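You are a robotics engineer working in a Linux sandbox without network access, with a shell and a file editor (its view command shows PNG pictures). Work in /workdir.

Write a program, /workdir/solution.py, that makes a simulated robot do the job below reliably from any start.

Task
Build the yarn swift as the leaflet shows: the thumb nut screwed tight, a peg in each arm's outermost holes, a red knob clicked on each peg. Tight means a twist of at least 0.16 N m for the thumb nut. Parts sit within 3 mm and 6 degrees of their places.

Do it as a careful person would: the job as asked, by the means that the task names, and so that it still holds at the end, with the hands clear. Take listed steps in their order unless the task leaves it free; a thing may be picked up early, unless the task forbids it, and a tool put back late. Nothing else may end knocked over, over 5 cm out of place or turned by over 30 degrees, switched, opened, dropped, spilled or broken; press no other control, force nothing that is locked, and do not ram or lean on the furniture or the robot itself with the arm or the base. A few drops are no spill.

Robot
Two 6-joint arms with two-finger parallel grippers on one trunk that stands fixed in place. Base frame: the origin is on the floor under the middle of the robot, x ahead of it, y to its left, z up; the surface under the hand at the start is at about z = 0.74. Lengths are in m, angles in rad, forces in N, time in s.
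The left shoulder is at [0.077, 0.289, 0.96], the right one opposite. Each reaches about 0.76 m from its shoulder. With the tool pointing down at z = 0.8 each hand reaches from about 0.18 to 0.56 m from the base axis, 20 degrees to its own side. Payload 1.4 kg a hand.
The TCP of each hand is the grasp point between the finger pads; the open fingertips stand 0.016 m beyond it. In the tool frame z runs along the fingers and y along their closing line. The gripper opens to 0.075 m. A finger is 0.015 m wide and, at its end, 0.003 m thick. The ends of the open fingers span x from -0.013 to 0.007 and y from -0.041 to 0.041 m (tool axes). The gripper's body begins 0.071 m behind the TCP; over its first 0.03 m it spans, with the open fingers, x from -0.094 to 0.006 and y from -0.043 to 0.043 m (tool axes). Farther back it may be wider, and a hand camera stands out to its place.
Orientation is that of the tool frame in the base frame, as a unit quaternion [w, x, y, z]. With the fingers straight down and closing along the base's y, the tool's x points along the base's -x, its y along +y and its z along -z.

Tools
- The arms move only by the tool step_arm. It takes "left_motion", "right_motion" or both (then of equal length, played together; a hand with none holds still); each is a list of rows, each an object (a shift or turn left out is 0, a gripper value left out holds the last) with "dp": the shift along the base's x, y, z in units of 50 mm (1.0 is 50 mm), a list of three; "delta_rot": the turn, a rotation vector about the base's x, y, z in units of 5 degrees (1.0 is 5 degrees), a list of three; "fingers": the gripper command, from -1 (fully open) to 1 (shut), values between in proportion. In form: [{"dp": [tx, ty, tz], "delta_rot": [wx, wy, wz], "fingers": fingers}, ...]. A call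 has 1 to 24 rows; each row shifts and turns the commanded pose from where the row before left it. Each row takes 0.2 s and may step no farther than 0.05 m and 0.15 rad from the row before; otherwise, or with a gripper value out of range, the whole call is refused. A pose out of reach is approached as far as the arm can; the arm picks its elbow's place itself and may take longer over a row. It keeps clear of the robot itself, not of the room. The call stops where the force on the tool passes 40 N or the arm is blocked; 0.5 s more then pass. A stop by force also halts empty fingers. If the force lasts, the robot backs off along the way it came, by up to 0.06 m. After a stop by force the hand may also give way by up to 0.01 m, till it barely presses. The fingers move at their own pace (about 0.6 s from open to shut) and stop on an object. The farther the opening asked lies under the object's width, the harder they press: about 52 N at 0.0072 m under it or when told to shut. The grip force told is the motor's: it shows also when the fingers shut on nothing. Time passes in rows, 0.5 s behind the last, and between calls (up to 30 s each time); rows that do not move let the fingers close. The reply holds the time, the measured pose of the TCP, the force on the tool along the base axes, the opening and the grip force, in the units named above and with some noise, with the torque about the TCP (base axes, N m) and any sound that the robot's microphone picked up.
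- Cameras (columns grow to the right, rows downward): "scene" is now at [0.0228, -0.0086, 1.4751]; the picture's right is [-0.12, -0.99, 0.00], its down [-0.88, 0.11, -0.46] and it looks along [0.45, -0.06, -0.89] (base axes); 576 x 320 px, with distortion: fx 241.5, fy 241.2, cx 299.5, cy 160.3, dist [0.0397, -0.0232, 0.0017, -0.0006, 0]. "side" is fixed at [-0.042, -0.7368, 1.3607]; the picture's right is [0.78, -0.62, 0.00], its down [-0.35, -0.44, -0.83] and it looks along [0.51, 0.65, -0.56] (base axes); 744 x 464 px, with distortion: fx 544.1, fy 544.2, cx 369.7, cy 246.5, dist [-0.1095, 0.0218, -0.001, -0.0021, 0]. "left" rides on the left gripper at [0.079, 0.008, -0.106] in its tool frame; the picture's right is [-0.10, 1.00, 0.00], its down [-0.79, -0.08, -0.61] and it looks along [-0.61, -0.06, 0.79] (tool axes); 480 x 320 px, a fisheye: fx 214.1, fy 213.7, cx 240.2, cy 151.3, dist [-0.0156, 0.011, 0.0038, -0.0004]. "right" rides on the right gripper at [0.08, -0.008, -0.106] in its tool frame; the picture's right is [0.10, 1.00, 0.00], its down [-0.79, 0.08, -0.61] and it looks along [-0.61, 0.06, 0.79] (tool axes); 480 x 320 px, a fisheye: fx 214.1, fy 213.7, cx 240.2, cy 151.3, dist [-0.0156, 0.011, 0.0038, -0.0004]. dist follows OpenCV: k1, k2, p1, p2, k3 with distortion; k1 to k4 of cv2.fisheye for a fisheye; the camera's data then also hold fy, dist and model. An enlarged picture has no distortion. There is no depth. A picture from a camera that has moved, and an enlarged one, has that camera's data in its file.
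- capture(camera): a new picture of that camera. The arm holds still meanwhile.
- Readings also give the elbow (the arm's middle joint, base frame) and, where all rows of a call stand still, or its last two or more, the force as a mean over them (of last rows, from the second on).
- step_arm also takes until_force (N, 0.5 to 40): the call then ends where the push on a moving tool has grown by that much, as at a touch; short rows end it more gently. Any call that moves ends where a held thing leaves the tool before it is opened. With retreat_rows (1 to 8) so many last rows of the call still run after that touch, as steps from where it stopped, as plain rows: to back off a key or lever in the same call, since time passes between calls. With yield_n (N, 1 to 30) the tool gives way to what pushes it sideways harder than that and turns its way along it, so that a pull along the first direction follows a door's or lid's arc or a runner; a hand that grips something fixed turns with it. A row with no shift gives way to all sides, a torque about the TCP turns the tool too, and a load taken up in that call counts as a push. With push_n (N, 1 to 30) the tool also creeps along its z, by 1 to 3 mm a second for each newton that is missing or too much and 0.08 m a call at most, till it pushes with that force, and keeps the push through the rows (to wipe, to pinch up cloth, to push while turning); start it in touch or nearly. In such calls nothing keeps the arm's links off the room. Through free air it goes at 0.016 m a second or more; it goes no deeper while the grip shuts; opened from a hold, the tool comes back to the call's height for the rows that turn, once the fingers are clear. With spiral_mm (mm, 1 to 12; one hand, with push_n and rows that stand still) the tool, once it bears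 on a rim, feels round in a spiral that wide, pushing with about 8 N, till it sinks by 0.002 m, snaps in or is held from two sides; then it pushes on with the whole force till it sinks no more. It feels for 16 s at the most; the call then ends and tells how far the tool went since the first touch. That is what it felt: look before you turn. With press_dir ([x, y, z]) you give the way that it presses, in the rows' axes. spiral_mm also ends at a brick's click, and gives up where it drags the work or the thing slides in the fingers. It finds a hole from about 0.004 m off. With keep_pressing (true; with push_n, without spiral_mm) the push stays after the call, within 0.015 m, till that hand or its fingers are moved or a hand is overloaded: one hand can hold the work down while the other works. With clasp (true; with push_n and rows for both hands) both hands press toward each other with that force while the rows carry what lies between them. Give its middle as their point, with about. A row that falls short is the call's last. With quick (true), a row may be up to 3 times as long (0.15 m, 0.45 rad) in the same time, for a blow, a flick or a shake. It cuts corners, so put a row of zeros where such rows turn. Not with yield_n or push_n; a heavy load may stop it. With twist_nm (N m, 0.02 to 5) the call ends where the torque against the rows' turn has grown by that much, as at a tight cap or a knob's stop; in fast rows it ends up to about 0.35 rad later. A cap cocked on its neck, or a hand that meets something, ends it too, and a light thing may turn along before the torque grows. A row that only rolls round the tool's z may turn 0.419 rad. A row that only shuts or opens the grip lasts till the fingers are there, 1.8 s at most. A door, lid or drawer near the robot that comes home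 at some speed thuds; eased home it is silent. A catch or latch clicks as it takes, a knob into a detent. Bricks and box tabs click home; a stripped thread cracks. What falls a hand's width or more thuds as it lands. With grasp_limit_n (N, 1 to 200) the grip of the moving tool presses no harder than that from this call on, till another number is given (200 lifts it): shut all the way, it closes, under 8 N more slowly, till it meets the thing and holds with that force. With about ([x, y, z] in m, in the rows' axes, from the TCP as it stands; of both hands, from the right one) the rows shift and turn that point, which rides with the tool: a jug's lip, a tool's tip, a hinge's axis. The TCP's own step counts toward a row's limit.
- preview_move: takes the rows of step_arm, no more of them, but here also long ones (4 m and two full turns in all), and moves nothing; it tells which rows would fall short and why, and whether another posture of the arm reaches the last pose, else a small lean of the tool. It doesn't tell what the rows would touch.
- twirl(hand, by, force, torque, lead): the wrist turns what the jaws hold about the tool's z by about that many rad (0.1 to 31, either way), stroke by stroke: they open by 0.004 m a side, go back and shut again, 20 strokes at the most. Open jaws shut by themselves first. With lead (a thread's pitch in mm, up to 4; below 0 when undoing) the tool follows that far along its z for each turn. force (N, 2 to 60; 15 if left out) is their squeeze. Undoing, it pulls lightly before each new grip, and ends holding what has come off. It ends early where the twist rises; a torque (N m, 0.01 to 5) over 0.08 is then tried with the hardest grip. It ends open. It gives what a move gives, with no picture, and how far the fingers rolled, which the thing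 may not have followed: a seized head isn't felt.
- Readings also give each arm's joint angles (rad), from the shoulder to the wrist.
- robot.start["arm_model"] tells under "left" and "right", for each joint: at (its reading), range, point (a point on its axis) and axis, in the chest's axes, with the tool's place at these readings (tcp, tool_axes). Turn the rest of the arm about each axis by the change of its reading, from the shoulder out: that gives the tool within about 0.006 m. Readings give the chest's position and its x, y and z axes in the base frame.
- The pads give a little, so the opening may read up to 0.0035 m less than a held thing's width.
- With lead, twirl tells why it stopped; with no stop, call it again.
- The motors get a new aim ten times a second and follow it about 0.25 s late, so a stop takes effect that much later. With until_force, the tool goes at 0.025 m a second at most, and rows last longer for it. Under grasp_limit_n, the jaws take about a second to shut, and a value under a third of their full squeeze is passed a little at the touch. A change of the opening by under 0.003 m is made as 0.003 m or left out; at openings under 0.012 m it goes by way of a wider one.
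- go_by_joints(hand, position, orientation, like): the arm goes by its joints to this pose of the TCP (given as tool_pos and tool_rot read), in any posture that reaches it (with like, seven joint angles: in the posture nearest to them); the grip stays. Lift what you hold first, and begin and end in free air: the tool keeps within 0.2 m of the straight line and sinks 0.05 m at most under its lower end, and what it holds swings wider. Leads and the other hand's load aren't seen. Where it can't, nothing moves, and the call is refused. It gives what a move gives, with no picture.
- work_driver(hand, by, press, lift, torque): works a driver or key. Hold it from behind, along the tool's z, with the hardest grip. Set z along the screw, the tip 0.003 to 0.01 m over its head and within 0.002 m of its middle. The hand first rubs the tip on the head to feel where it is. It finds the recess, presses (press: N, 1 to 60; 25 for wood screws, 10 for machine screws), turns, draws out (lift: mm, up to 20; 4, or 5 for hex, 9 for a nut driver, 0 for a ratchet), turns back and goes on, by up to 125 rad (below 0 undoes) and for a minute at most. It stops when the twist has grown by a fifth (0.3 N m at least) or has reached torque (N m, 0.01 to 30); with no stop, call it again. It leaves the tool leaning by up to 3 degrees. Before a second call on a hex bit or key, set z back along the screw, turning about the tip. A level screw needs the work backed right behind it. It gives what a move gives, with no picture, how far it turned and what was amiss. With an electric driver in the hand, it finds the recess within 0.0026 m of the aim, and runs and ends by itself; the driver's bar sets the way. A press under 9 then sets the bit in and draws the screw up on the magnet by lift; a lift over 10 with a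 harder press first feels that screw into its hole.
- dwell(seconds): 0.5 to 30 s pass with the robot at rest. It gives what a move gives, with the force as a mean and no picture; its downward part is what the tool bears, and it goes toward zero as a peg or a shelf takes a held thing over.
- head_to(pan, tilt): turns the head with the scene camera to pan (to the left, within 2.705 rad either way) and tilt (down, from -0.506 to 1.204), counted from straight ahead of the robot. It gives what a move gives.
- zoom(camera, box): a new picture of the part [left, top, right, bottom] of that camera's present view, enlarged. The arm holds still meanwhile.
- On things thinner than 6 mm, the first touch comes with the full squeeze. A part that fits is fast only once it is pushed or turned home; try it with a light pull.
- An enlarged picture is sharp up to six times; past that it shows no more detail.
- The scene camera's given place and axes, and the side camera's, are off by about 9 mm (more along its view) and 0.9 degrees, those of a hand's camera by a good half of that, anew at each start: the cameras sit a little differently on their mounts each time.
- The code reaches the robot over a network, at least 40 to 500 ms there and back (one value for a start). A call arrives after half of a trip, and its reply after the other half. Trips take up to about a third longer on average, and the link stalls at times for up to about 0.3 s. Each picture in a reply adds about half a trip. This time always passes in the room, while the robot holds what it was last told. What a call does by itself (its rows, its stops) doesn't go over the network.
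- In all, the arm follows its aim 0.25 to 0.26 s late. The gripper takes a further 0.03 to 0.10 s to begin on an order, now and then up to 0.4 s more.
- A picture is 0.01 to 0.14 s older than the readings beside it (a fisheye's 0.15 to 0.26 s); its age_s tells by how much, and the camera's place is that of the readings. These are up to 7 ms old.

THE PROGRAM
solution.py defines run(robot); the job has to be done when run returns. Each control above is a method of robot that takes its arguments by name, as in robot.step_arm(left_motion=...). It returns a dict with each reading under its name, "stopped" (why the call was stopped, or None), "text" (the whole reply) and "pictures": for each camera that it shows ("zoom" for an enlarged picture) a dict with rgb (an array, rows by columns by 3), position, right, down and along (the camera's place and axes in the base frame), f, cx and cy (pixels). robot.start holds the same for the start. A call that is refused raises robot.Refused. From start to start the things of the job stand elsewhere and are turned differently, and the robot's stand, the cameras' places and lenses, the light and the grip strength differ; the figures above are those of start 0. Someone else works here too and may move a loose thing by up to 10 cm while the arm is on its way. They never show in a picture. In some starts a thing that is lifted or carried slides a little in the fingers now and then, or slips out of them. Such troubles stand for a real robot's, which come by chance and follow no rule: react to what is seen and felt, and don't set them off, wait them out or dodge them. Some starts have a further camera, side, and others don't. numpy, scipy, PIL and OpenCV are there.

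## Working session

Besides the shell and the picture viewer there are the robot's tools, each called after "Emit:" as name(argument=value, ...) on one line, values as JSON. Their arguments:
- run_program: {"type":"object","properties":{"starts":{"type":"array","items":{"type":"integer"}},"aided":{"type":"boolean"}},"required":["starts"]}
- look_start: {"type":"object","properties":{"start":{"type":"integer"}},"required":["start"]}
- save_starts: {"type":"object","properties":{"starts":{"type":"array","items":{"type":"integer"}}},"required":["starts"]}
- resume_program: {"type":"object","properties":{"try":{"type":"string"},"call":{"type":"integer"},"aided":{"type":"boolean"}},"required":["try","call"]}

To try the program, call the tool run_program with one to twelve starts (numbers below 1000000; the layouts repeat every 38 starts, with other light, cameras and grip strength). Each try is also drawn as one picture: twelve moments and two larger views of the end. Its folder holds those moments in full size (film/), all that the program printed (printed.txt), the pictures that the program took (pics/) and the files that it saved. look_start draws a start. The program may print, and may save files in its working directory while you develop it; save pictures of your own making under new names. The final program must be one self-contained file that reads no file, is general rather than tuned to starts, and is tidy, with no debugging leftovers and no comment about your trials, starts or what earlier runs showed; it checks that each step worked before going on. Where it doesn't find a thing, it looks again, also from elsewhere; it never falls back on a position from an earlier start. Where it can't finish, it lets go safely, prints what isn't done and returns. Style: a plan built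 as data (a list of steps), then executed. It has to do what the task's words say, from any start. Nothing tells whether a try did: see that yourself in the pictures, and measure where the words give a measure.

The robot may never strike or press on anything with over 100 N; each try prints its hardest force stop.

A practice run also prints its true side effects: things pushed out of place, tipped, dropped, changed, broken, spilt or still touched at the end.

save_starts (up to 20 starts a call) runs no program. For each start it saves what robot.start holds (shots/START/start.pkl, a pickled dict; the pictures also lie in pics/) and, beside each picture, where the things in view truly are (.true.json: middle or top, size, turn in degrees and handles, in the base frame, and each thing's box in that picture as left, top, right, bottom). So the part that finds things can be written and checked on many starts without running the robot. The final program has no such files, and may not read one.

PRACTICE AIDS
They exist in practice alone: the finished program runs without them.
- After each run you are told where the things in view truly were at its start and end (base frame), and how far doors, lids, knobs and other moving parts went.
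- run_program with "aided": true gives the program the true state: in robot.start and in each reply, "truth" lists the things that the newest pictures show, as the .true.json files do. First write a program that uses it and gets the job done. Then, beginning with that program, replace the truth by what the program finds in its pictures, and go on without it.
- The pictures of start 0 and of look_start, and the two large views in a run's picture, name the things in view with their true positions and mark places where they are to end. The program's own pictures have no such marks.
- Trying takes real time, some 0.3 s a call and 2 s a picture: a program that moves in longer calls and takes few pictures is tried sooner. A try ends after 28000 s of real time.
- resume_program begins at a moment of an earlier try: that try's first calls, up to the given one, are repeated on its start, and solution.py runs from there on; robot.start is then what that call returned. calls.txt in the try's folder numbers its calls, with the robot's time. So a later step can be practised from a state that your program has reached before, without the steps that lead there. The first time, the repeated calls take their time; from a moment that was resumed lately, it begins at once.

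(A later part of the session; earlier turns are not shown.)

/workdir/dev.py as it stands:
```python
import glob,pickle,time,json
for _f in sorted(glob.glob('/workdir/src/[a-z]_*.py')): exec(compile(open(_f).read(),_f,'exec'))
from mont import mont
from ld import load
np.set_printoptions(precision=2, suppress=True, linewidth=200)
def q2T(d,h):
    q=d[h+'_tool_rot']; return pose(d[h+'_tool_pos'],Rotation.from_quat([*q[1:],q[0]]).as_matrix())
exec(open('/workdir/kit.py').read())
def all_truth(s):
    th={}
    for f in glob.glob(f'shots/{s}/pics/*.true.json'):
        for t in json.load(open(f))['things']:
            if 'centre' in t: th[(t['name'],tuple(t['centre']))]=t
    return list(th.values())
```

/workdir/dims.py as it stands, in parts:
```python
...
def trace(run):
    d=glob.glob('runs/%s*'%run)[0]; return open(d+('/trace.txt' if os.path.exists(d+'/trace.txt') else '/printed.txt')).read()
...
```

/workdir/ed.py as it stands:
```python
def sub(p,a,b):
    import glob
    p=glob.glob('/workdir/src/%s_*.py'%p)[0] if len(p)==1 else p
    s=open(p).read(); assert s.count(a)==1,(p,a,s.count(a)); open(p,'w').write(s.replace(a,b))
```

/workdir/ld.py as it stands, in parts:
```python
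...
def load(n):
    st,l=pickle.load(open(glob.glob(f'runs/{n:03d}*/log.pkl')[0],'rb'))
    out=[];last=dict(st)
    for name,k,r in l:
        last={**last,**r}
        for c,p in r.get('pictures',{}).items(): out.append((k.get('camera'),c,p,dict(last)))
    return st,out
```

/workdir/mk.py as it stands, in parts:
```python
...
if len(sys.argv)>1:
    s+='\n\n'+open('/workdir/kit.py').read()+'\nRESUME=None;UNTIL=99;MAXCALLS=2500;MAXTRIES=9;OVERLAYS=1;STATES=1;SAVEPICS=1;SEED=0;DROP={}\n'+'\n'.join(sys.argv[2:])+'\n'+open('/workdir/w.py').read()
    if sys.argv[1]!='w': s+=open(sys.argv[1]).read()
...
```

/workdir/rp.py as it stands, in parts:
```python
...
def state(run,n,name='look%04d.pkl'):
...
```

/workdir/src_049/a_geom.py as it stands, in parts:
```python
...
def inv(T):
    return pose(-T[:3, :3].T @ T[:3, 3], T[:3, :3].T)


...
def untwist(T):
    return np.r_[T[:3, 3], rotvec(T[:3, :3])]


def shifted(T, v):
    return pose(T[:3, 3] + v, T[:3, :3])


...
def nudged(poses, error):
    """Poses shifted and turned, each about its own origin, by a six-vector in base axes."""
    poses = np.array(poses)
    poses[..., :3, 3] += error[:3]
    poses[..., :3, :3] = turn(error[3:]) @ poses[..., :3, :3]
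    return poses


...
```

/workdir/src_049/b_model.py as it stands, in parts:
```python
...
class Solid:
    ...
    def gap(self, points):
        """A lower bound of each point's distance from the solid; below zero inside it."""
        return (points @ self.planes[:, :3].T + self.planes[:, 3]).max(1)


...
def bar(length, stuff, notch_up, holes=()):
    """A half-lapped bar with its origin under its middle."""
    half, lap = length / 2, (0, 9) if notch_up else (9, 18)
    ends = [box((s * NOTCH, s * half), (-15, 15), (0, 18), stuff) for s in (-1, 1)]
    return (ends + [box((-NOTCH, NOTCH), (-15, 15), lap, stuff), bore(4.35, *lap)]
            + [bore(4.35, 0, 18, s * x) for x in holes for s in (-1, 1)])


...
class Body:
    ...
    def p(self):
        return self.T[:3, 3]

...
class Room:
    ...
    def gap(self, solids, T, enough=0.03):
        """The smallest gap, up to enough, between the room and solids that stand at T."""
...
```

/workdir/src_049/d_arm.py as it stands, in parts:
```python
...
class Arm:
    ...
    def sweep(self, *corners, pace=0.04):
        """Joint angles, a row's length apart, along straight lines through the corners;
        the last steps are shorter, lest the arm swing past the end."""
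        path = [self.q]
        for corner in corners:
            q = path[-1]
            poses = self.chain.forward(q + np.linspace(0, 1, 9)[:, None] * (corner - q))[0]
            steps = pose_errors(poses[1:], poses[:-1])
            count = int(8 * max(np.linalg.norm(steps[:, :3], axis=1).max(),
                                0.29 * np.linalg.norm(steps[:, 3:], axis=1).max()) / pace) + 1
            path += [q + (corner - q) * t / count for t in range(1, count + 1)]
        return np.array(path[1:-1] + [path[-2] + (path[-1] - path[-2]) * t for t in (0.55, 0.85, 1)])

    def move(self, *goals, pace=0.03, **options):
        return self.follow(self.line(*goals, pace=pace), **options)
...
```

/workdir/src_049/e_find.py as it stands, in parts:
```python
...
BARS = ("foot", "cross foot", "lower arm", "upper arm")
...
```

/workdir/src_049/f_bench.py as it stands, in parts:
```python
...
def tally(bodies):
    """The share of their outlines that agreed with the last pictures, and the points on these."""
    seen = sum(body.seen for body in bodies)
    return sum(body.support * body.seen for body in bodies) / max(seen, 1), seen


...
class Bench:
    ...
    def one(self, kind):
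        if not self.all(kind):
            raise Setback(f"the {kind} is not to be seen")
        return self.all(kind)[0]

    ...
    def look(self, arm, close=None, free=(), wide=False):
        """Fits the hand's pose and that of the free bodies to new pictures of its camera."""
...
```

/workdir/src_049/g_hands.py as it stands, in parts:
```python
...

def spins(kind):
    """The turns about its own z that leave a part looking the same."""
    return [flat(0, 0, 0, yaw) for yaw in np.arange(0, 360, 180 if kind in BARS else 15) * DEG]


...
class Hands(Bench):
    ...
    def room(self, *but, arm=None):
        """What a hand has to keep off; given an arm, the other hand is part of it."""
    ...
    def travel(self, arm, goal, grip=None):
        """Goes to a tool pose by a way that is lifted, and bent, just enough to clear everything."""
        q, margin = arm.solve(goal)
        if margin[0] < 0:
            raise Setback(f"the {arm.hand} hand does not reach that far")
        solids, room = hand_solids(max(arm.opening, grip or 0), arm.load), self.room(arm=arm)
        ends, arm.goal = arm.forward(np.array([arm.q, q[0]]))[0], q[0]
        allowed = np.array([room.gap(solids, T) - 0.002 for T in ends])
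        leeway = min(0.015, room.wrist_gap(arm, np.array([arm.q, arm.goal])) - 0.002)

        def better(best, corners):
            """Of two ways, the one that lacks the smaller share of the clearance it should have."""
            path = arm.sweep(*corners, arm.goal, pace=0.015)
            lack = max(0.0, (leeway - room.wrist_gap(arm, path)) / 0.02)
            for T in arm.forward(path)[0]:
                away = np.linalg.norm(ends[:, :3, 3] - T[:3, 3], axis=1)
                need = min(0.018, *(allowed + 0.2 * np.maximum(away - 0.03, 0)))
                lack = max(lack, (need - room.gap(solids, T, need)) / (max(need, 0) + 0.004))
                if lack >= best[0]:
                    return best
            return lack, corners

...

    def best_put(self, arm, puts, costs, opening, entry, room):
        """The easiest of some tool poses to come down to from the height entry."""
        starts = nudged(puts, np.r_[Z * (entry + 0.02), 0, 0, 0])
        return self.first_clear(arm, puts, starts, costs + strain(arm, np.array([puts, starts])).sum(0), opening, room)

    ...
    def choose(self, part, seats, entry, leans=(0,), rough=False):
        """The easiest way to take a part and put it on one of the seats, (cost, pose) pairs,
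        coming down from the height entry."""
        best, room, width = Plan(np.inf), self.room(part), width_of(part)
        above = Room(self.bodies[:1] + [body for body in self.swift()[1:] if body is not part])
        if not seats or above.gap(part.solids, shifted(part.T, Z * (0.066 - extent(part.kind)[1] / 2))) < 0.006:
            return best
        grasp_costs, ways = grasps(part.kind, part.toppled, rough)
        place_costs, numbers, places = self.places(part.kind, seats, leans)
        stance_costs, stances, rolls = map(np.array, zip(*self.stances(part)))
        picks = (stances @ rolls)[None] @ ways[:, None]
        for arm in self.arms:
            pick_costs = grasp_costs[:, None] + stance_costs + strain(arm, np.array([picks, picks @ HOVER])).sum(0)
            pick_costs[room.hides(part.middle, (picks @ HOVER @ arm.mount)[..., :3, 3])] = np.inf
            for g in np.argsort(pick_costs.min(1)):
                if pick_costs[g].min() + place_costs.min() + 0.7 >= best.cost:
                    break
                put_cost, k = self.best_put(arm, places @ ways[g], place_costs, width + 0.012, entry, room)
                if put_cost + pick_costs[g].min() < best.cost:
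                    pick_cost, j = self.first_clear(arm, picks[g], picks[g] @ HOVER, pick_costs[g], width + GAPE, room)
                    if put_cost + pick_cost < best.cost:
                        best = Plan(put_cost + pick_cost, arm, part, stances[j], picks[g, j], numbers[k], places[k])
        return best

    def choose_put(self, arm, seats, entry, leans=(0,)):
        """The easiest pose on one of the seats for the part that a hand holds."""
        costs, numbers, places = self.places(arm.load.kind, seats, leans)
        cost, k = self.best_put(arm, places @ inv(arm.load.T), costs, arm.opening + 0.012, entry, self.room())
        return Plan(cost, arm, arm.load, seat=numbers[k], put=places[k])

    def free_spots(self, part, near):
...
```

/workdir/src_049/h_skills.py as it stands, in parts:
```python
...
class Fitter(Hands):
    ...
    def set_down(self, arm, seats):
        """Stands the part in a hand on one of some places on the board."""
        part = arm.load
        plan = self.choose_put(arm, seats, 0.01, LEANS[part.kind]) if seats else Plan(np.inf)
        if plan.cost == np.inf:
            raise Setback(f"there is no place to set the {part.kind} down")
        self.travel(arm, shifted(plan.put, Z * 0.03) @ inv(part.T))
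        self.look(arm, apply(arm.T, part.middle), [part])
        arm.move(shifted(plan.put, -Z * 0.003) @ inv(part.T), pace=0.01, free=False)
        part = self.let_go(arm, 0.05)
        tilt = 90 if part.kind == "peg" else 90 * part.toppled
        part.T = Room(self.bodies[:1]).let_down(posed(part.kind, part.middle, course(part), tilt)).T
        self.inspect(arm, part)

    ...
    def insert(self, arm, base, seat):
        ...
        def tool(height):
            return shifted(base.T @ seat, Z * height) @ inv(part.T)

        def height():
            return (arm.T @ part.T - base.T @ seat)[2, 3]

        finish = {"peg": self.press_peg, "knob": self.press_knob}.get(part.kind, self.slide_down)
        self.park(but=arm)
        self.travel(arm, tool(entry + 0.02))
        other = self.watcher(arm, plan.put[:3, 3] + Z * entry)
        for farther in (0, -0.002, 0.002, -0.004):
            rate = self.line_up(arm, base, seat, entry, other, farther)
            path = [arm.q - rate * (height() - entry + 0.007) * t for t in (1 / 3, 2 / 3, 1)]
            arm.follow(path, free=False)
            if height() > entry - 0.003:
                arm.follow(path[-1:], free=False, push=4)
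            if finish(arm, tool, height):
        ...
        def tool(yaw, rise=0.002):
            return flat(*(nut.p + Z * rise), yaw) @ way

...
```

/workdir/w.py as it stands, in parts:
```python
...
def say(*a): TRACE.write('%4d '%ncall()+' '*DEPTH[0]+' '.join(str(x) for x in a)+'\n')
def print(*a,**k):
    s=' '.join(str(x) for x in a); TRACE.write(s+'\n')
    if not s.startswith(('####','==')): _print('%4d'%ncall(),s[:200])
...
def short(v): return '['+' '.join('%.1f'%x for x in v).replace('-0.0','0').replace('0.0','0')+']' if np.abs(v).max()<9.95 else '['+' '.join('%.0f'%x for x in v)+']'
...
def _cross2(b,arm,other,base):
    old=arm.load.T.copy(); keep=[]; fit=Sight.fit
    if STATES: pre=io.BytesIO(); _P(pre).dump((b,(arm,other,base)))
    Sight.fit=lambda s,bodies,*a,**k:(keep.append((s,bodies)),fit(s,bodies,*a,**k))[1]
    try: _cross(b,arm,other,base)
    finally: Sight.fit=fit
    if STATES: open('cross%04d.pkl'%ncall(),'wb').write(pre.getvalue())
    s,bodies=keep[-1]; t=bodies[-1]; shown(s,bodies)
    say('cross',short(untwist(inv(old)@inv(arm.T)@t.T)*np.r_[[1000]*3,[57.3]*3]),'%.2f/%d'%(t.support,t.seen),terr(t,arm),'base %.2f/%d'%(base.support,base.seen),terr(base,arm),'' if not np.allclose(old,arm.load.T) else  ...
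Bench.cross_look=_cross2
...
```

```bash
cd /workdir && python3 - <<'E'
from ed import sub
sub('d','''            count = int(8 * max(np.linalg.norm(steps[:, :3], axis=1).max(),
                                0.29 * np.linalg.norm(steps[:, 3:], axis=1).max()) / pace) + 1
            path += [q + (corner - q) * t / count for t in range(1, count + 1)]
        return np.array(path[1:-1] + [path[-2] + (path[-1] - path[-2]) * t for t in (0.55, 0.85, 1)])
''','''            count = int(8 * max(np.linalg.norm(steps[:, :3], axis=1).max(),
                                0.29 * np.linalg.norm(steps[:, 3:], axis=1).max()) / pace + 0.999)
            path += [q + (corner - q) * t / count for t in range(1, count + 1)]
        last = path[-2:][0]
        return np.array(path[1:-1] + [last + (path[-1] - last) * t for t in (0.55, 0.85, 1)])
''')
sub('g','''def spins(kind):''','''def headroom(part):
    """How far over things to keep a hand with this load; it sags with a bar."""
    return 0.032 if part and part.kind in BARS else 0.02


def spins(kind):''')
sub('g','''        allowed = np.array([room.gap(solids, T) - 0.002 for T in ends])
''','''        allowed = np.array([room.gap(solids, T, headroom(arm.load)) - 0.002 for T in ends])
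''')
sub('g','''                need = min(0.018, *(allowed + 0.2 * np.maximum(away - 0.03, 0)))
''','''                need = min(headroom(arm.load) - 0.002, *(allowed + 0.2 * np.maximum(away - 0.03, 0)))
''')
sub('g','''    def best_put(self, arm, puts, costs, opening, entry, room):
        """The easiest of some tool poses to come down to from the height entry."""
        starts = nudged(puts, np.r_[Z * (entry + 0.02), 0, 0, 0])
''','''    def best_put(self, arm, puts, costs, opening, height, room):
        """The easiest of some tool poses to come down to from a height."""
        starts = nudged(puts, np.r_[Z * height, 0, 0, 0])
''')
sub('g','''self.best_put(arm, places @ ways[g], place_costs, width + 0.012, entry, room)''','''self.best_put(arm, places @ ways[g], place_costs, width + 0.012,
                                            entry + headroom(part), room)''')
sub('g','''        cost, k = self.best_put(arm, places @ inv(arm.load.T), costs, arm.opening + 0.012, entry, self.room())
''','''        cost, k = self.best_put(arm, places @ inv(arm.load.T), costs, arm.opening + 0.012,
                                entry + headroom(arm.load), self.room())
''')
sub('h','''tool(entry + 0.02))''','''tool(entry + headroom(part)))''')
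sub('h','''shifted(plan.put, Z * 0.03) @ inv(part.T))''','''shifted(plan.put, Z * (0.01 + headroom(part))) @ inv(part.T))''')
sub('/workdir/w.py',"say('cross',short(untwist(inv(old)@inv(arm.T)@t.T)","say('cross',short(untwist(inv(old)@arm.load.T)")
E
cat > t72.py <<'E'
from rp import *
import re,os,collections
def job(a):
    run,n=a
    b,(arm,close,free,wide)=state(run,n)
    b.look(arm,close,free,wide); fam=b.one('foot').family
    return (run[-2:],n,*tally(fam),*tally([x for x in fam if x.kind in('foot','cross foot','spacer','washer')]),len(fam))
jobs=[]
for run in sys.argv[1:]:
  for d in sorted(glob.glob('runs/%s*'%run)):
    mode=None
    for l in open(d+'/trace.txt'):
        w=l.split()
        if len(w)<2 or not w[0].isdigit(): continue
        if w[1]=='watcher': mode=1
        elif w[1]=='line_up': mode=None
        if w[1]=='look' and mode: jobs.append((d.split('/')[1],int(w[0]))); mode=None
import multiprocessing as mp
with mp.Pool(2) as p: res=p.map(job,jobs,8)
print(len(res),np.percentile([r[2] for r in res],[1,5,25,50]))
for r in sorted(res,key=lambda r:r[2])[:12]: print('%s:%d all %.2f/%d low %.2f/%d n%d'%r)
E
python3 t72.py 049 048; for k in "cross foot" "lower arm" "upper arm"; do echo $k; python3 t62.py "$k" 048 049 | head -16; done
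```

```text
311 [0.61 0.71 0.82 0.87]
76:153 all 0.25/138 low 0.25/138 n4
86:236 all 0.28/225 low 0.60/70 n6
25:411 all 0.49/159 low 0.74/74 n6
81:227 all 0.60/169 low 0.93/73 n6
83:154 all 0.63/155 low 0.63/155 n4
23:58 all 0.64/80 low 0.64/80 n1
23:434 all 0.64/134 low 0.94/54 n8
88:139 all 0.67/116 low 0.67/116 n4
41:41 all 0.68/79 low 0.68/79 n1
23:393 all 0.68/196 low 0.96/72 n7
41:403 all 0.69/143 low 0.84/56 n8
23:251 all 0.70/191 low 0.94/67 n6
cross foot
55 accepted old 53 new 54
support pct [0.59 0.76 0.85] seen [130.8 170.5 200. ] base [0.85 0.89 0.91]
mean [ 0.27  0.02 -0.43  0.04 -0.29  0.05] sd [0.46 0.24 0.97 0.12 0.57 0.16]
start77 54 old 0.49/173 new 0.49/173 base 0.88/285 [0. 0. 0. 0. 0. 0.] IGN
lower arm
57 accepted old 57 new 57
support pct [0.87 0.9  0.92] seen [174.2 201.  213. ] base [0.87 0.93 0.94]
mean [ 0.01 -0.03  0.22  0.09  0.23 -0.14] sd [1.72 0.19 1.21 0.12 0.68 0.15]
start76 165 old 0.93/192 new 0.93/192 base 0.91/148 [-10.1   0.9  -2.2   0.5   0.9  -0.3] 
start76 180 old 0.93/178 new 0.93/178 base 0.91/150 [ 3.9 -0.3  2.7 -0.1  3.8 -0.1] 
start76 226 old 0.98/189 new 0.98/189 base 0.92/154 [ 4.6 -0.1 -4.6 -0.1 -0.2 -0.1] 
upper arm
59 accepted old 59 new 59
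support pct [0.86 0.91 0.94] seen [160.4 213.  236. ] base [0.86 0.89 0.92]
mean [-0.17 -0.09 -0.73 -0.19  0.44  0.1 ] sd [0.46 0.07 0.71 0.13 0.35 0.12]
```

```bash
cd /workdir && wc -l src/*.py && diff -rq src src_049; grep -n "def watcher" -A48 src/g_hands.py
```

```text
   135 src/a_geom.py
   295 src/b_model.py
   270 src/c_vision.py
   265 src/d_arm.py
   194 src/e_find.py
   262 src/f_bench.py
   349 src/g_hands.py
   370 src/h_skills.py
   227 src/i_plan.py
  2367 total
Files src/d_arm.py and src_049/d_arm.py differ
Files src/g_hands.py and src_049/g_hands.py differ
Files src/h_skills.py and src_049/h_skills.py differ
179:    def watcher(self, arm, point):
180-        """Aims the other hand's camera at a point from the side; gives that hand, if it can."""
181-        other = self.arms[arm is self.arms[0]]
182-        ways = np.array([pose(place, turn(Z * (np.arctan2(*(point - place)[1::-1]) + other.side * aside))
183-                              @ turn(-Y * pitch * DEG) @ DOWN)
184-                         for place in np.array(LOOKOUTS) * [1, other.side, 1]
185-                         for aside in (0, 0.35, 0.7) for pitch in (20, 35, 50)])
186-        ways = ways[[self.in_sight(other, T, point) for T in ways]]
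187-        eyes = (ways @ other.mount)[:, :3, 3]
188-        alike = unit(eyes - point) @ unit((arm.T @ arm.mount)[:3, 3] - point)
189-        costs = strain(other, ways) + 5 * np.abs(np.linalg.norm(eyes - point, axis=1) - 0.45) + 3 * alike ** 4
190-        room, hand = self.room(arm=other), Body("gripper", pose())
191-        hand.solids = hand_solids(arm.opening)
192-        for k in np.argsort(costs)[:np.isfinite(costs).sum() * (other.load is None)]:
193-            hidden = cast([(hand, shifted(arm.T, -eyes[k] - Z * 0.02))], unit(point - eyes[k])[None])[0][0]
194-            if (hidden > np.linalg.norm(point - eyes[k]) - 0.02 and room.gap(hand_solids(OPEN), ways[k], 0.06) > 0.05
195-                    and room.wrist_gap(other, other.solve(ways[k])[0]) > 0.02):
196-                self.travel(other, ways[k], OPEN)
197-                self.look(other)
198-                return other
199-        return None
200-
201-    def view_from(self, arm, x, y, inward):
202-        """Takes an empty hand high over the board and gives what its camera shows."""
203-        place = apply(self.one("board").T, (x, arm.side * y, 0.18))
204-        place[0] = max(place[0], 0.3)
205-        ways = np.array([pose(place, turn(-Z * arm.side * inward * DEG) @ turn(-Y * pitch * DEG) @ DOWN)
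206-                         for pitch in (0, 10, 20, 30)])
207-        self.park(but=arm)
208-        self.travel(arm, ways[np.isfinite(strain(arm, ways)).argmax()], OPEN)
209-        if arm.hand not in self.offsets:
210-            return self.calibrate(arm)
211-        return self.look(arm, place * [1, 1, 0] + Z * TOP, self.swift())
212-
213-    def take_stock(self):
214-        """Takes the hands away, follows a swift that has moved and forgets parts that are gone."""
215-        self.park()
216-        sight = self.overview()
217-        self.adjust(sight, self.around(), self.swift() + self.built("peg"), 0.11)
218-        for part in self.bodies[1:]:
219-            if (part.kind in ("peg", "knob") or not part.base and not part.riders) and part in self.bodies:
220-                if Search(sight, self.around()).gain(part)[1] < -0.03 and part.support < 0.3:
221-                    self.forget(part)
222-
223-    def glean(self, sight, arm):
224-        """Adds the missing parts that a sight shows: in their seats, if they are due, or loose."""
225-        astray = self.unfound is not None
226-        due = [kind for kind in FITS if len(self.built(kind)) < KIT.count(kind)][:1] + ["knob"]
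227-        for kind in due if astray and self.all("foot") else ():
```

```bash
cd /workdir && grep -n "def cross_look" -A62 src/*.py | cut -d- -f2- | cut -c1-170
```

```text
src/f_bench.py:199:    def cross_look(self, arm, other, base):
200-        """Settles, from the other hand's camera, what a hand's own cannot tell: how far off
201-        the part in that hand is, compared with the base that it is to go on."""
202-        part, held, hand = arm.load, arm.load.T, Body("gripper", arm.T)
203-        ray, long = np.r_[unit((inv(part.T) @ arm.mount)[:3, 3]), 0, 0, 0], part.kind in BARS
204-        twin = Body(part.kind, arm.T @ part.T, np.outer(ray, ray) * (4 * MM) ** 2
205-                    + carry_over(spread(0.5, [0.5, 1.2 * part.wobble, 0.5]), pose(R=part.T[:3, :3])))
206-        if long and abs(unit((inv(twin.T) @ other.T @ other.mount)[:2, 3])[1]) > 0.7:
207-            twin.cov += spread(4 * X, 0)                  # seen broadside, it shows how far along it is
208-        hand.solids, far = hand_solids(arm.opening), np.linalg.norm(twin.p - other.T[:3, 3])
209-        sight = self.shoot(other, twin.p, False, [3.5 * far + 0.5] * long + [min(6, 11 * far + 0.5)])
210-        sight.cov, bodies = spread(3, 0.3), self.around(other) + [hand, twin]
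211-        sight.aim(bodies, 0.8 * DEG, self.bodies + [twin])
212-        best = 0.55
213-        for reach, doubt in ((10, 0), (16, 1.5)):
214-            twin.T, twin.cov = arm.T @ held, twin.cov + spread(doubt, 0)
215-            sight.fit(bodies, [twin], (reach, 10, 7, 5, 4, 3, 3), only=[base, twin])
216-            if base.support > 0.55 and twin.support > best and min(base.seen, twin.seen) > 8:
217-                part.T = part.home = inv(arm.T) @ twin.T
218-                part.slack, best = 0.1, twin.support + 0.2
219-
220-    def calibrate(self, arm):
221-        """Finds how the camera sits on its hand, from the fingers in its view, and where the
222-        robot stands among the things that it has seen."""
223-        sight = self.shoot(arm, apply(arm.T, [0, 0, -0.005]), zooms=(1.6,))
224-        self.orient(arm, sight)
225-        hand, view = gripper(arm.opening), sight.views[-1]
226-        bodies, frame = [hand, Body("screen", pose(), carried=True)], sight.frame(hand)
227-        shifts = np.array([pose(p) for p in itertools.product(np.arange(-20, 21, 2) * MM, repeat=3)])
228-        outline = Outline(view, sight.place(bodies), [hand], 8)
229-        hand.home = hand.T = shifts[outline.scan(view, frame @ shifts @ inv(frame), 4.0).argmax()]
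230-        sight.fit(bodies, [hand], (6, 4, 3, 2), camera=False, only=[hand])
231-        if hand.support < 0.6:
232-            raise Setback(f"the {arm.hand} camera does not show its fingers")
233-        sight.mount = arm.mount = inv(hand.T) @ arm.mount
234-        arm.correct(sight.C @ inv(arm.mount))
235-        self.offsets[arm.hand] = (arm.T - arm.reading)[:3, 3] * [1, 1, 0]
236-        self.platform.T = self.trunk.T = pose(np.mean(list(self.offsets.values()), 0))
237-        return sight
238-
239-    def inspect(self, arm, part):
240-        """Looks at a loose part from close by, and finds it anew if it is not where it was."""
241-        before = part.T
242-        sight = self.look(arm, part.middle, [part], wide=True)
243-        search = Search(sight, [body for body in self.around(arm) if body is not part], astray=True)
244-        best = search.trial(part.kind, part.T)
245-        if part.kind not in BARS:
246-            best = search.resettle(best)
247-            if best.support < (0.9 if part.kind == "knob" else 0.78) or best.toppled:
248-                best = max(best, search.resettle(best, True), key=lambda body: body.merit)
249-            if best.support < 0.4 or best.total < 15:
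250-                best = max([best] + search.trials([part.kind]), key=lambda body: body.merit)
251-        elif best.support < 0.85:
252-            best = max([best, search.resettle(best, True)] + search.trials([part.kind]),
253-                       key=lambda bar: (bar.support - 0.08 * bar.toppled) * min(bar.seen, 150))
254-        if best.support < 0.25 or best.total < 10:
255-            self.distrust(part)
256-            raise Setback(f"the {part.kind} is not where it was")
257-        part.T = spun_like(best.T, before, np.pi if part.kind in BARS else 1e-9)
258-        if (part.kind in TWINS and not part.toppled and self.loose(TWINS[part.kind])
259-                and best.support + 0.03 < search.trial(TWINS[part.kind], part.T).support):
260-            self.bodies = [Body(TWINS[body.kind], body.T) if body.kind in TWINS and not body.base else body
261-                           for body in self.bodies]
```

```bash
cd /workdir && cat src/f_bench.py
```

```text
# --------------------------------------------------------------------------- looking

KIT = [*BARS, "spacer", "washer", "nut"] + ["peg", "knob"] * 4
# kind: what it goes on, its height there, and how far over that it meets bolt, hole or pin
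FITS = {"cross foot": ("foot", 0.0, 0.081), "spacer": ("foot", 0.018, 0.072),
        "washer": ("foot", 0.052, 0.038), "lower arm": ("foot", 0.058, 0.032),
        "upper arm": ("lower arm", 0.0, 0.023), "nut": ("foot", 0.0845, 0.0055),
        "peg": ("arms", 0.003, 0.015), "knob": ("peg", 0.082, 0.007)}
LAPPED = ("cross foot", "upper arm")                      # these drop into their base's notch
TWINS = {"lower arm": "upper arm", "upper arm": "lower arm"}      # alike but for the notch
PADS = np.array([-1, 0, 9]) * MM                          # the middle of the pads, in the tool's axes
PLAY = {"cross foot": spread(0.3, [0.1, 0.1, 0.7]),       # how a part may sit on its base
        "lower arm": spread(0.4, [2, 2, 3]), "upper arm": spread(0.3, 0.7),
        "peg": spread([0.3, 0.3, 1], [1.2, 1.2, 0.1]), "nut": spread([0.4, 0.4, 1.5], 0.1)}


def in_hand(part):
    """How a part may sit between the fingers."""
    return part.slack * (carry_over(spread([1, 0.5, 1], [0.7, part.wobble, 0.7]), part.T) + spread([0, 0, 3], 0))


def tally(bodies):
    """The share of their outlines that agreed with the last pictures, and the points on these."""
    seen = sum(body.seen for body in bodies)
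    return sum(body.support * body.seen for body in bodies) / max(seen, 1), seen


def zoom_box(lens, P, magnify):
    """The part of a camera's view around a point given in its axes."""
    half = (np.full(2, lens.size[1]) if lens.fisheye else lens.size) / 2 / magnify
    middle = np.clip(lens.project(P), half, lens.size - half)
    return [int(round(v)) for v in (*(middle - half), *(middle + half))]


class Bench:
    """What is known of the things on the table, and the ways to look at them."""

    def __init__(self, robot):
        self.robot = robot
        self.arms = [Arm(robot, hand) for hand in ("left", "right")]
        self.bodies, self.phantoms = [], []
        self.platform, self.trunk = Body("platform", pose()), Body("trunk", pose())
        self.head_error, self.offsets = pose(), {}        # by hand: seen less read, at its calibration
        self.unfound = None                               # how many parts the last survey missed

    def all(self, kind):
        return [body for body in self.bodies if body.kind == kind]

    def one(self, kind):
        if not self.all(kind):
            raise Setback(f"the {kind} is not to be seen")
        return self.all(kind)[0]

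    def built(self, kind):
        return [body for body in self.all(kind) if body.base is not None]

    def loose(self, kind):
        return [body for body in self.all(kind) if body.base is None]

    def seats(self, kind):
        """The empty seats for a kind of part, each as its base and its pose on that."""
        on, z, _ = FITS[kind]
        if kind == "peg":
            seats = [(bar, flat(side * HOLES[-1] * MM, 0, z)) for bar in self.swift()[1:] for side in (1, -1)]
        elif kind == "knob":
            seats = [(peg, flat(0, 0, z)) for peg in self.built("peg")]
        else:
            yaws = range(0, 180, 15) if kind == "lower arm" else [90 * (kind in LAPPED)]
            seats = [(self.one(on), flat(0, 0, z, yaw * DEG)) for yaw in yaws]
        return [(base, seat) for base, seat in seats if not any(
            rider.kind == kind and np.linalg.norm((rider.home - seat)[:2, 3]) < 0.01 for rider in base.riders)]

    def swift(self):
        """The parts of the swift that can move against each other or the board."""
        return self.all("foot") + self.built("lower arm") + self.built("upper arm")

    def missing(self):
        """The kinds of the parts that are neither on the table nor in a hand."""
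        known = self.bodies + [arm.load for arm in self.arms if arm.load]
        return list((Counter(KIT) - Counter(body.kind for body in known)).elements())

    def forget(self, body):
        self.bodies = [other for other in self.bodies if other not in body.family]
        body.mount(None)

    def distrust(self, body):
        self.forget(body)
        self.phantoms.append(body)

    def around(self, arm=None):
        hand = [gripper(arm.opening + 0.001 * arm.shut)] + [arm.load] * bool(arm.load) if arm else []
        return self.bodies + [self.platform] + hand

    def seek(self, sight, bodies, body, span):
        """Searches about for a body that has moved. Feet and arms share the bolt but turn apart."""
        if body.carried:
            most = (8 if body.support > 0.6 else 72) * (body.wobble > 2 or body.kind == "peg")
            sight.seek(body, bodies, Y, PADS, np.arange(-most, most + 1, 4) * DEG, 0.014)
            if tilt_of(inv(body.home) @ body.T) > 10 * DEG:
                body.home = body.T
            return
        rotors = self.built("lower arm") if body in self.swift() else []
        for rotor in rotors:
            rotor.mount(None)
        turns = np.arange(-45, 46, 1.5) * DEG if body.kind in BARS else np.zeros(1)
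        sight.seek(body, bodies, Z, body.p, turns, span, max(0.003, span / 20))
        for rotor in rotors:
            foot = self.one("foot")
            foot.place(shifted(foot.T, (body.p - foot.p) * [1, 1, 0]))
            rotor.mount(foot, flat(0, 0, rotor.p[2] - foot.p[2], yaw_of(rotor.T) - yaw_of(foot.T)))

    def adjust(self, sight, bodies, free, span=0.021):
        """Fits the camera and the free bodies; searches about for those that do not agree."""
        def fit():
            for body in free:
                body.cov = in_hand(body) if body.carried else PLAY[body.kind] if body.base else on_top(body)
            return sight.fit(bodies, free, (7, 5, 4, 3, 3), only=[b for b in bodies if b.kind != "gripper"])

        agreement, swift = fit(), self.swift()
        for body in sorted(free, key=lambda b: b not in swift[1:]):
            group = [b for b in body.family if body in swift[1:] or not set(b.chain) & set(swift[1:])]
            support, seen = tally(group)
            enough = (0.97 if len(sight.views) > 1 else 0.6) if body.carried else 0.5
            if seen < 20 or support > enough or body.base and body not in swift[:2]:
                continue
            camera, states = sight.C, [dict(vars(b)) for b in bodies]
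            self.seek(sight, bodies, body, span)
            again, (better, shown) = fit(), tally(group)
            if (better > support + 0.15 * (1 - support)
                    and better * shown > max(0.8 * support, 0.5 * body.carried) * seen + 5):
                agreement = again
            else:
                sight.C = camera
                for other, state in zip(bodies, states):
                    vars(other).update(state)
        return agreement

    def overview(self):
        """Pictures of the head's camera: the whole, and each half of the board enlarged."""
        view = View(self.robot.capture(camera="scene")["pictures"]["scene"])
        sight = Sight([view], view.T @ self.head_error, spread(9, 1))
        board = self.bodies[0].T if self.bodies else find_board(sight)
        if board is None:
            raise Setback("the board is not to be seen")
        for side in (1, -1):
            corners = list(itertools.product((-0.2, 0.21), (-0.04 * side, 0.46 * side), (0, 0.04)))
            uv = view.project(apply(inv(sight.C) @ board, corners))
            part = zoom_box(view, view.rays([(uv.min(0) + uv.max(0)) / 2])[0],
                            max(1.5, (view.size / np.ptp(uv, axis=0)).min()))
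            sight.views.append(View(self.robot.zoom(camera="scene", box=part)["pictures"]["zoom"]))
        if not self.bodies:
            first = [Body("board", board)]
            first += Search(sight, first + [self.platform]).find(BARS, 0.35)
            for body in first:
                body.cov = on_top(body, 15, 2)
            if sight.fit(first + [self.platform], first, (8, 6, 4, 3, 3)) < 0.45:
                raise Setback("the board does not look as it should")
            self.bodies, self.head_error = first[:1], inv(view.T) @ sight.C
        return sight

    def shoot(self, arm, close=None, wide=True, zooms=(2.0,)):
        """Takes the hand camera's whole view and enlarged ones around a point in the room."""
        views = []
        if wide:
            views.append(View(self.robot.capture(camera=arm.hand)["pictures"][arm.hand]))
        for magnify in zooms if close is not None else ():
            part = zoom_box(arm.lens, apply(inv(arm.T @ arm.mount), close), magnify)
            views.append(View(self.robot.zoom(camera=arm.hand, box=part)["pictures"]["zoom"]))
        moved = arm.since_look()
        return Sight(views, arm.T @ arm.mount, spread(1 + 4 * moved, 0.3 + 1.5 * moved), arm.mount)

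    def orient(self, arm, sight):
        """Finds where the camera stands from the room's edges in its whole view."""
        bodies, guess, tries = self.around(arm), sight.C, []
        apart = [body for body in self.bodies if not body.base and not body.riders]
        for span, marks in ((max(2 * np.sqrt(sight.cov[3, 3]), 2 * DEG), self.bodies),
                            (7 * DEG, apart), (12 * DEG, apart)):
            sight.C = guess
            sight.aim(bodies, span, marks)
            agreement = sight.fit(bodies, (), (9, 6, 4), only=marks, start=guess)
            tries.append((min(agreement, 1.5 * tally(apart)[0] + 10 / (1 + tally(apart)[1])), sight.C))
            if tries[-1][0] > 0.45:
                break
        sight.C = max(tries, key=lambda t: t[0])[1]

    def look(self, arm, close=None, free=(), wide=False):
        """Fits the hand's pose and that of the free bodies to new pictures of its camera."""
        far = arm.since_look() > 0.15
        sight, bodies = self.shoot(arm, close, wide or far or close is None), self.around(arm)
        if far:
            self.orient(arm, sight)
        if self.adjust(sight, bodies, list(free)) < 0.2:
            raise Setback(f"the {arm.hand} camera does not show what it should")
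        arm.correct(sight.C @ inv(arm.mount))
        return sight

    def cross_look(self, arm, other, base):
        """Settles, from the other hand's camera, what a hand's own cannot tell: how far off
        the part in that hand is, compared with the base that it is to go on."""
        part, held, hand = arm.load, arm.load.T, Body("gripper", arm.T)
        ray, long = np.r_[unit((inv(part.T) @ arm.mount)[:3, 3]), 0, 0, 0], part.kind in BARS
        twin = Body(part.kind, arm.T @ part.T, np.outer(ray, ray) * (4 * MM) ** 2
                    + carry_over(spread(0.5, [0.5, 1.2 * part.wobble, 0.5]), pose(R=part.T[:3, :3])))
        if long and abs(unit((inv(twin.T) @ other.T @ other.mount)[:2, 3])[1]) > 0.7:
            twin.cov += spread(4 * X, 0)                  # seen broadside, it shows how far along it is
        hand.solids, far = hand_solids(arm.opening), np.linalg.norm(twin.p - other.T[:3, 3])
        sight = self.shoot(other, twin.p, False, [3.5 * far + 0.5] * long + [min(6, 11 * far + 0.5)])
        sight.cov, bodies = spread(3, 0.3), self.around(other) + [hand, twin]
        sight.aim(bodies, 0.8 * DEG, self.bodies + [twin])
        best = 0.55
        for reach, doubt in ((10, 0), (16, 1.5)):
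            twin.T, twin.cov = arm.T @ held, twin.cov + spread(doubt, 0)
            sight.fit(bodies, [twin], (reach, 10, 7, 5, 4, 3, 3), only=[base, twin])
            if base.support > 0.55 and twin.support > best and min(base.seen, twin.seen) > 8:
                part.T = part.home = inv(arm.T) @ twin.T
                part.slack, best = 0.1, twin.support + 0.2

    def calibrate(self, arm):
        """Finds how the camera sits on its hand, from the fingers in its view, and where the
        robot stands among the things that it has seen."""
        sight = self.shoot(arm, apply(arm.T, [0, 0, -0.005]), zooms=(1.6,))
        self.orient(arm, sight)
        hand, view = gripper(arm.opening), sight.views[-1]
        bodies, frame = [hand, Body("screen", pose(), carried=True)], sight.frame(hand)
        shifts = np.array([pose(p) for p in itertools.product(np.arange(-20, 21, 2) * MM, repeat=3)])
        outline = Outline(view, sight.place(bodies), [hand], 8)
        hand.home = hand.T = shifts[outline.scan(view, frame @ shifts @ inv(frame), 4.0).argmax()]
        sight.fit(bodies, [hand], (6, 4, 3, 2), camera=False, only=[hand])
        if hand.support < 0.6:
            raise Setback(f"the {arm.hand} camera does not show its fingers")
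        sight.mount = arm.mount = inv(hand.T) @ arm.mount
        arm.correct(sight.C @ inv(arm.mount))
        self.offsets[arm.hand] = (arm.T - arm.reading)[:3, 3] * [1, 1, 0]
        self.platform.T = self.trunk.T = pose(np.mean(list(self.offsets.values()), 0))
        return sight

    def inspect(self, arm, part):
        """Looks at a loose part from close by, and finds it anew if it is not where it was."""
        before = part.T
        sight = self.look(arm, part.middle, [part], wide=True)
        search = Search(sight, [body for body in self.around(arm) if body is not part], astray=True)
        best = search.trial(part.kind, part.T)
        if part.kind not in BARS:
            best = search.resettle(best)
            if best.support < (0.9 if part.kind == "knob" else 0.78) or best.toppled:
                best = max(best, search.resettle(best, True), key=lambda body: body.merit)
            if best.support < 0.4 or best.total < 15:
                best = max([best] + search.trials([part.kind]), key=lambda body: body.merit)
        elif best.support < 0.85:
            best = max([best, search.resettle(best, True)] + search.trials([part.kind]),
                       key=lambda bar: (bar.support - 0.08 * bar.toppled) * min(bar.seen, 150))
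        if best.support < 0.25 or best.total < 10:
            self.distrust(part)
            raise Setback(f"the {part.kind} is not where it was")
        part.T = spun_like(best.T, before, np.pi if part.kind in BARS else 1e-9)
        if (part.kind in TWINS and not part.toppled and self.loose(TWINS[part.kind])
                and best.support + 0.03 < search.trial(TWINS[part.kind], part.T).support):
            self.bodies = [Body(TWINS[body.kind], body.T) if body.kind in TWINS and not body.base else body
                           for body in self.bodies]
            raise Setback("the two arms were taken for each other")
```

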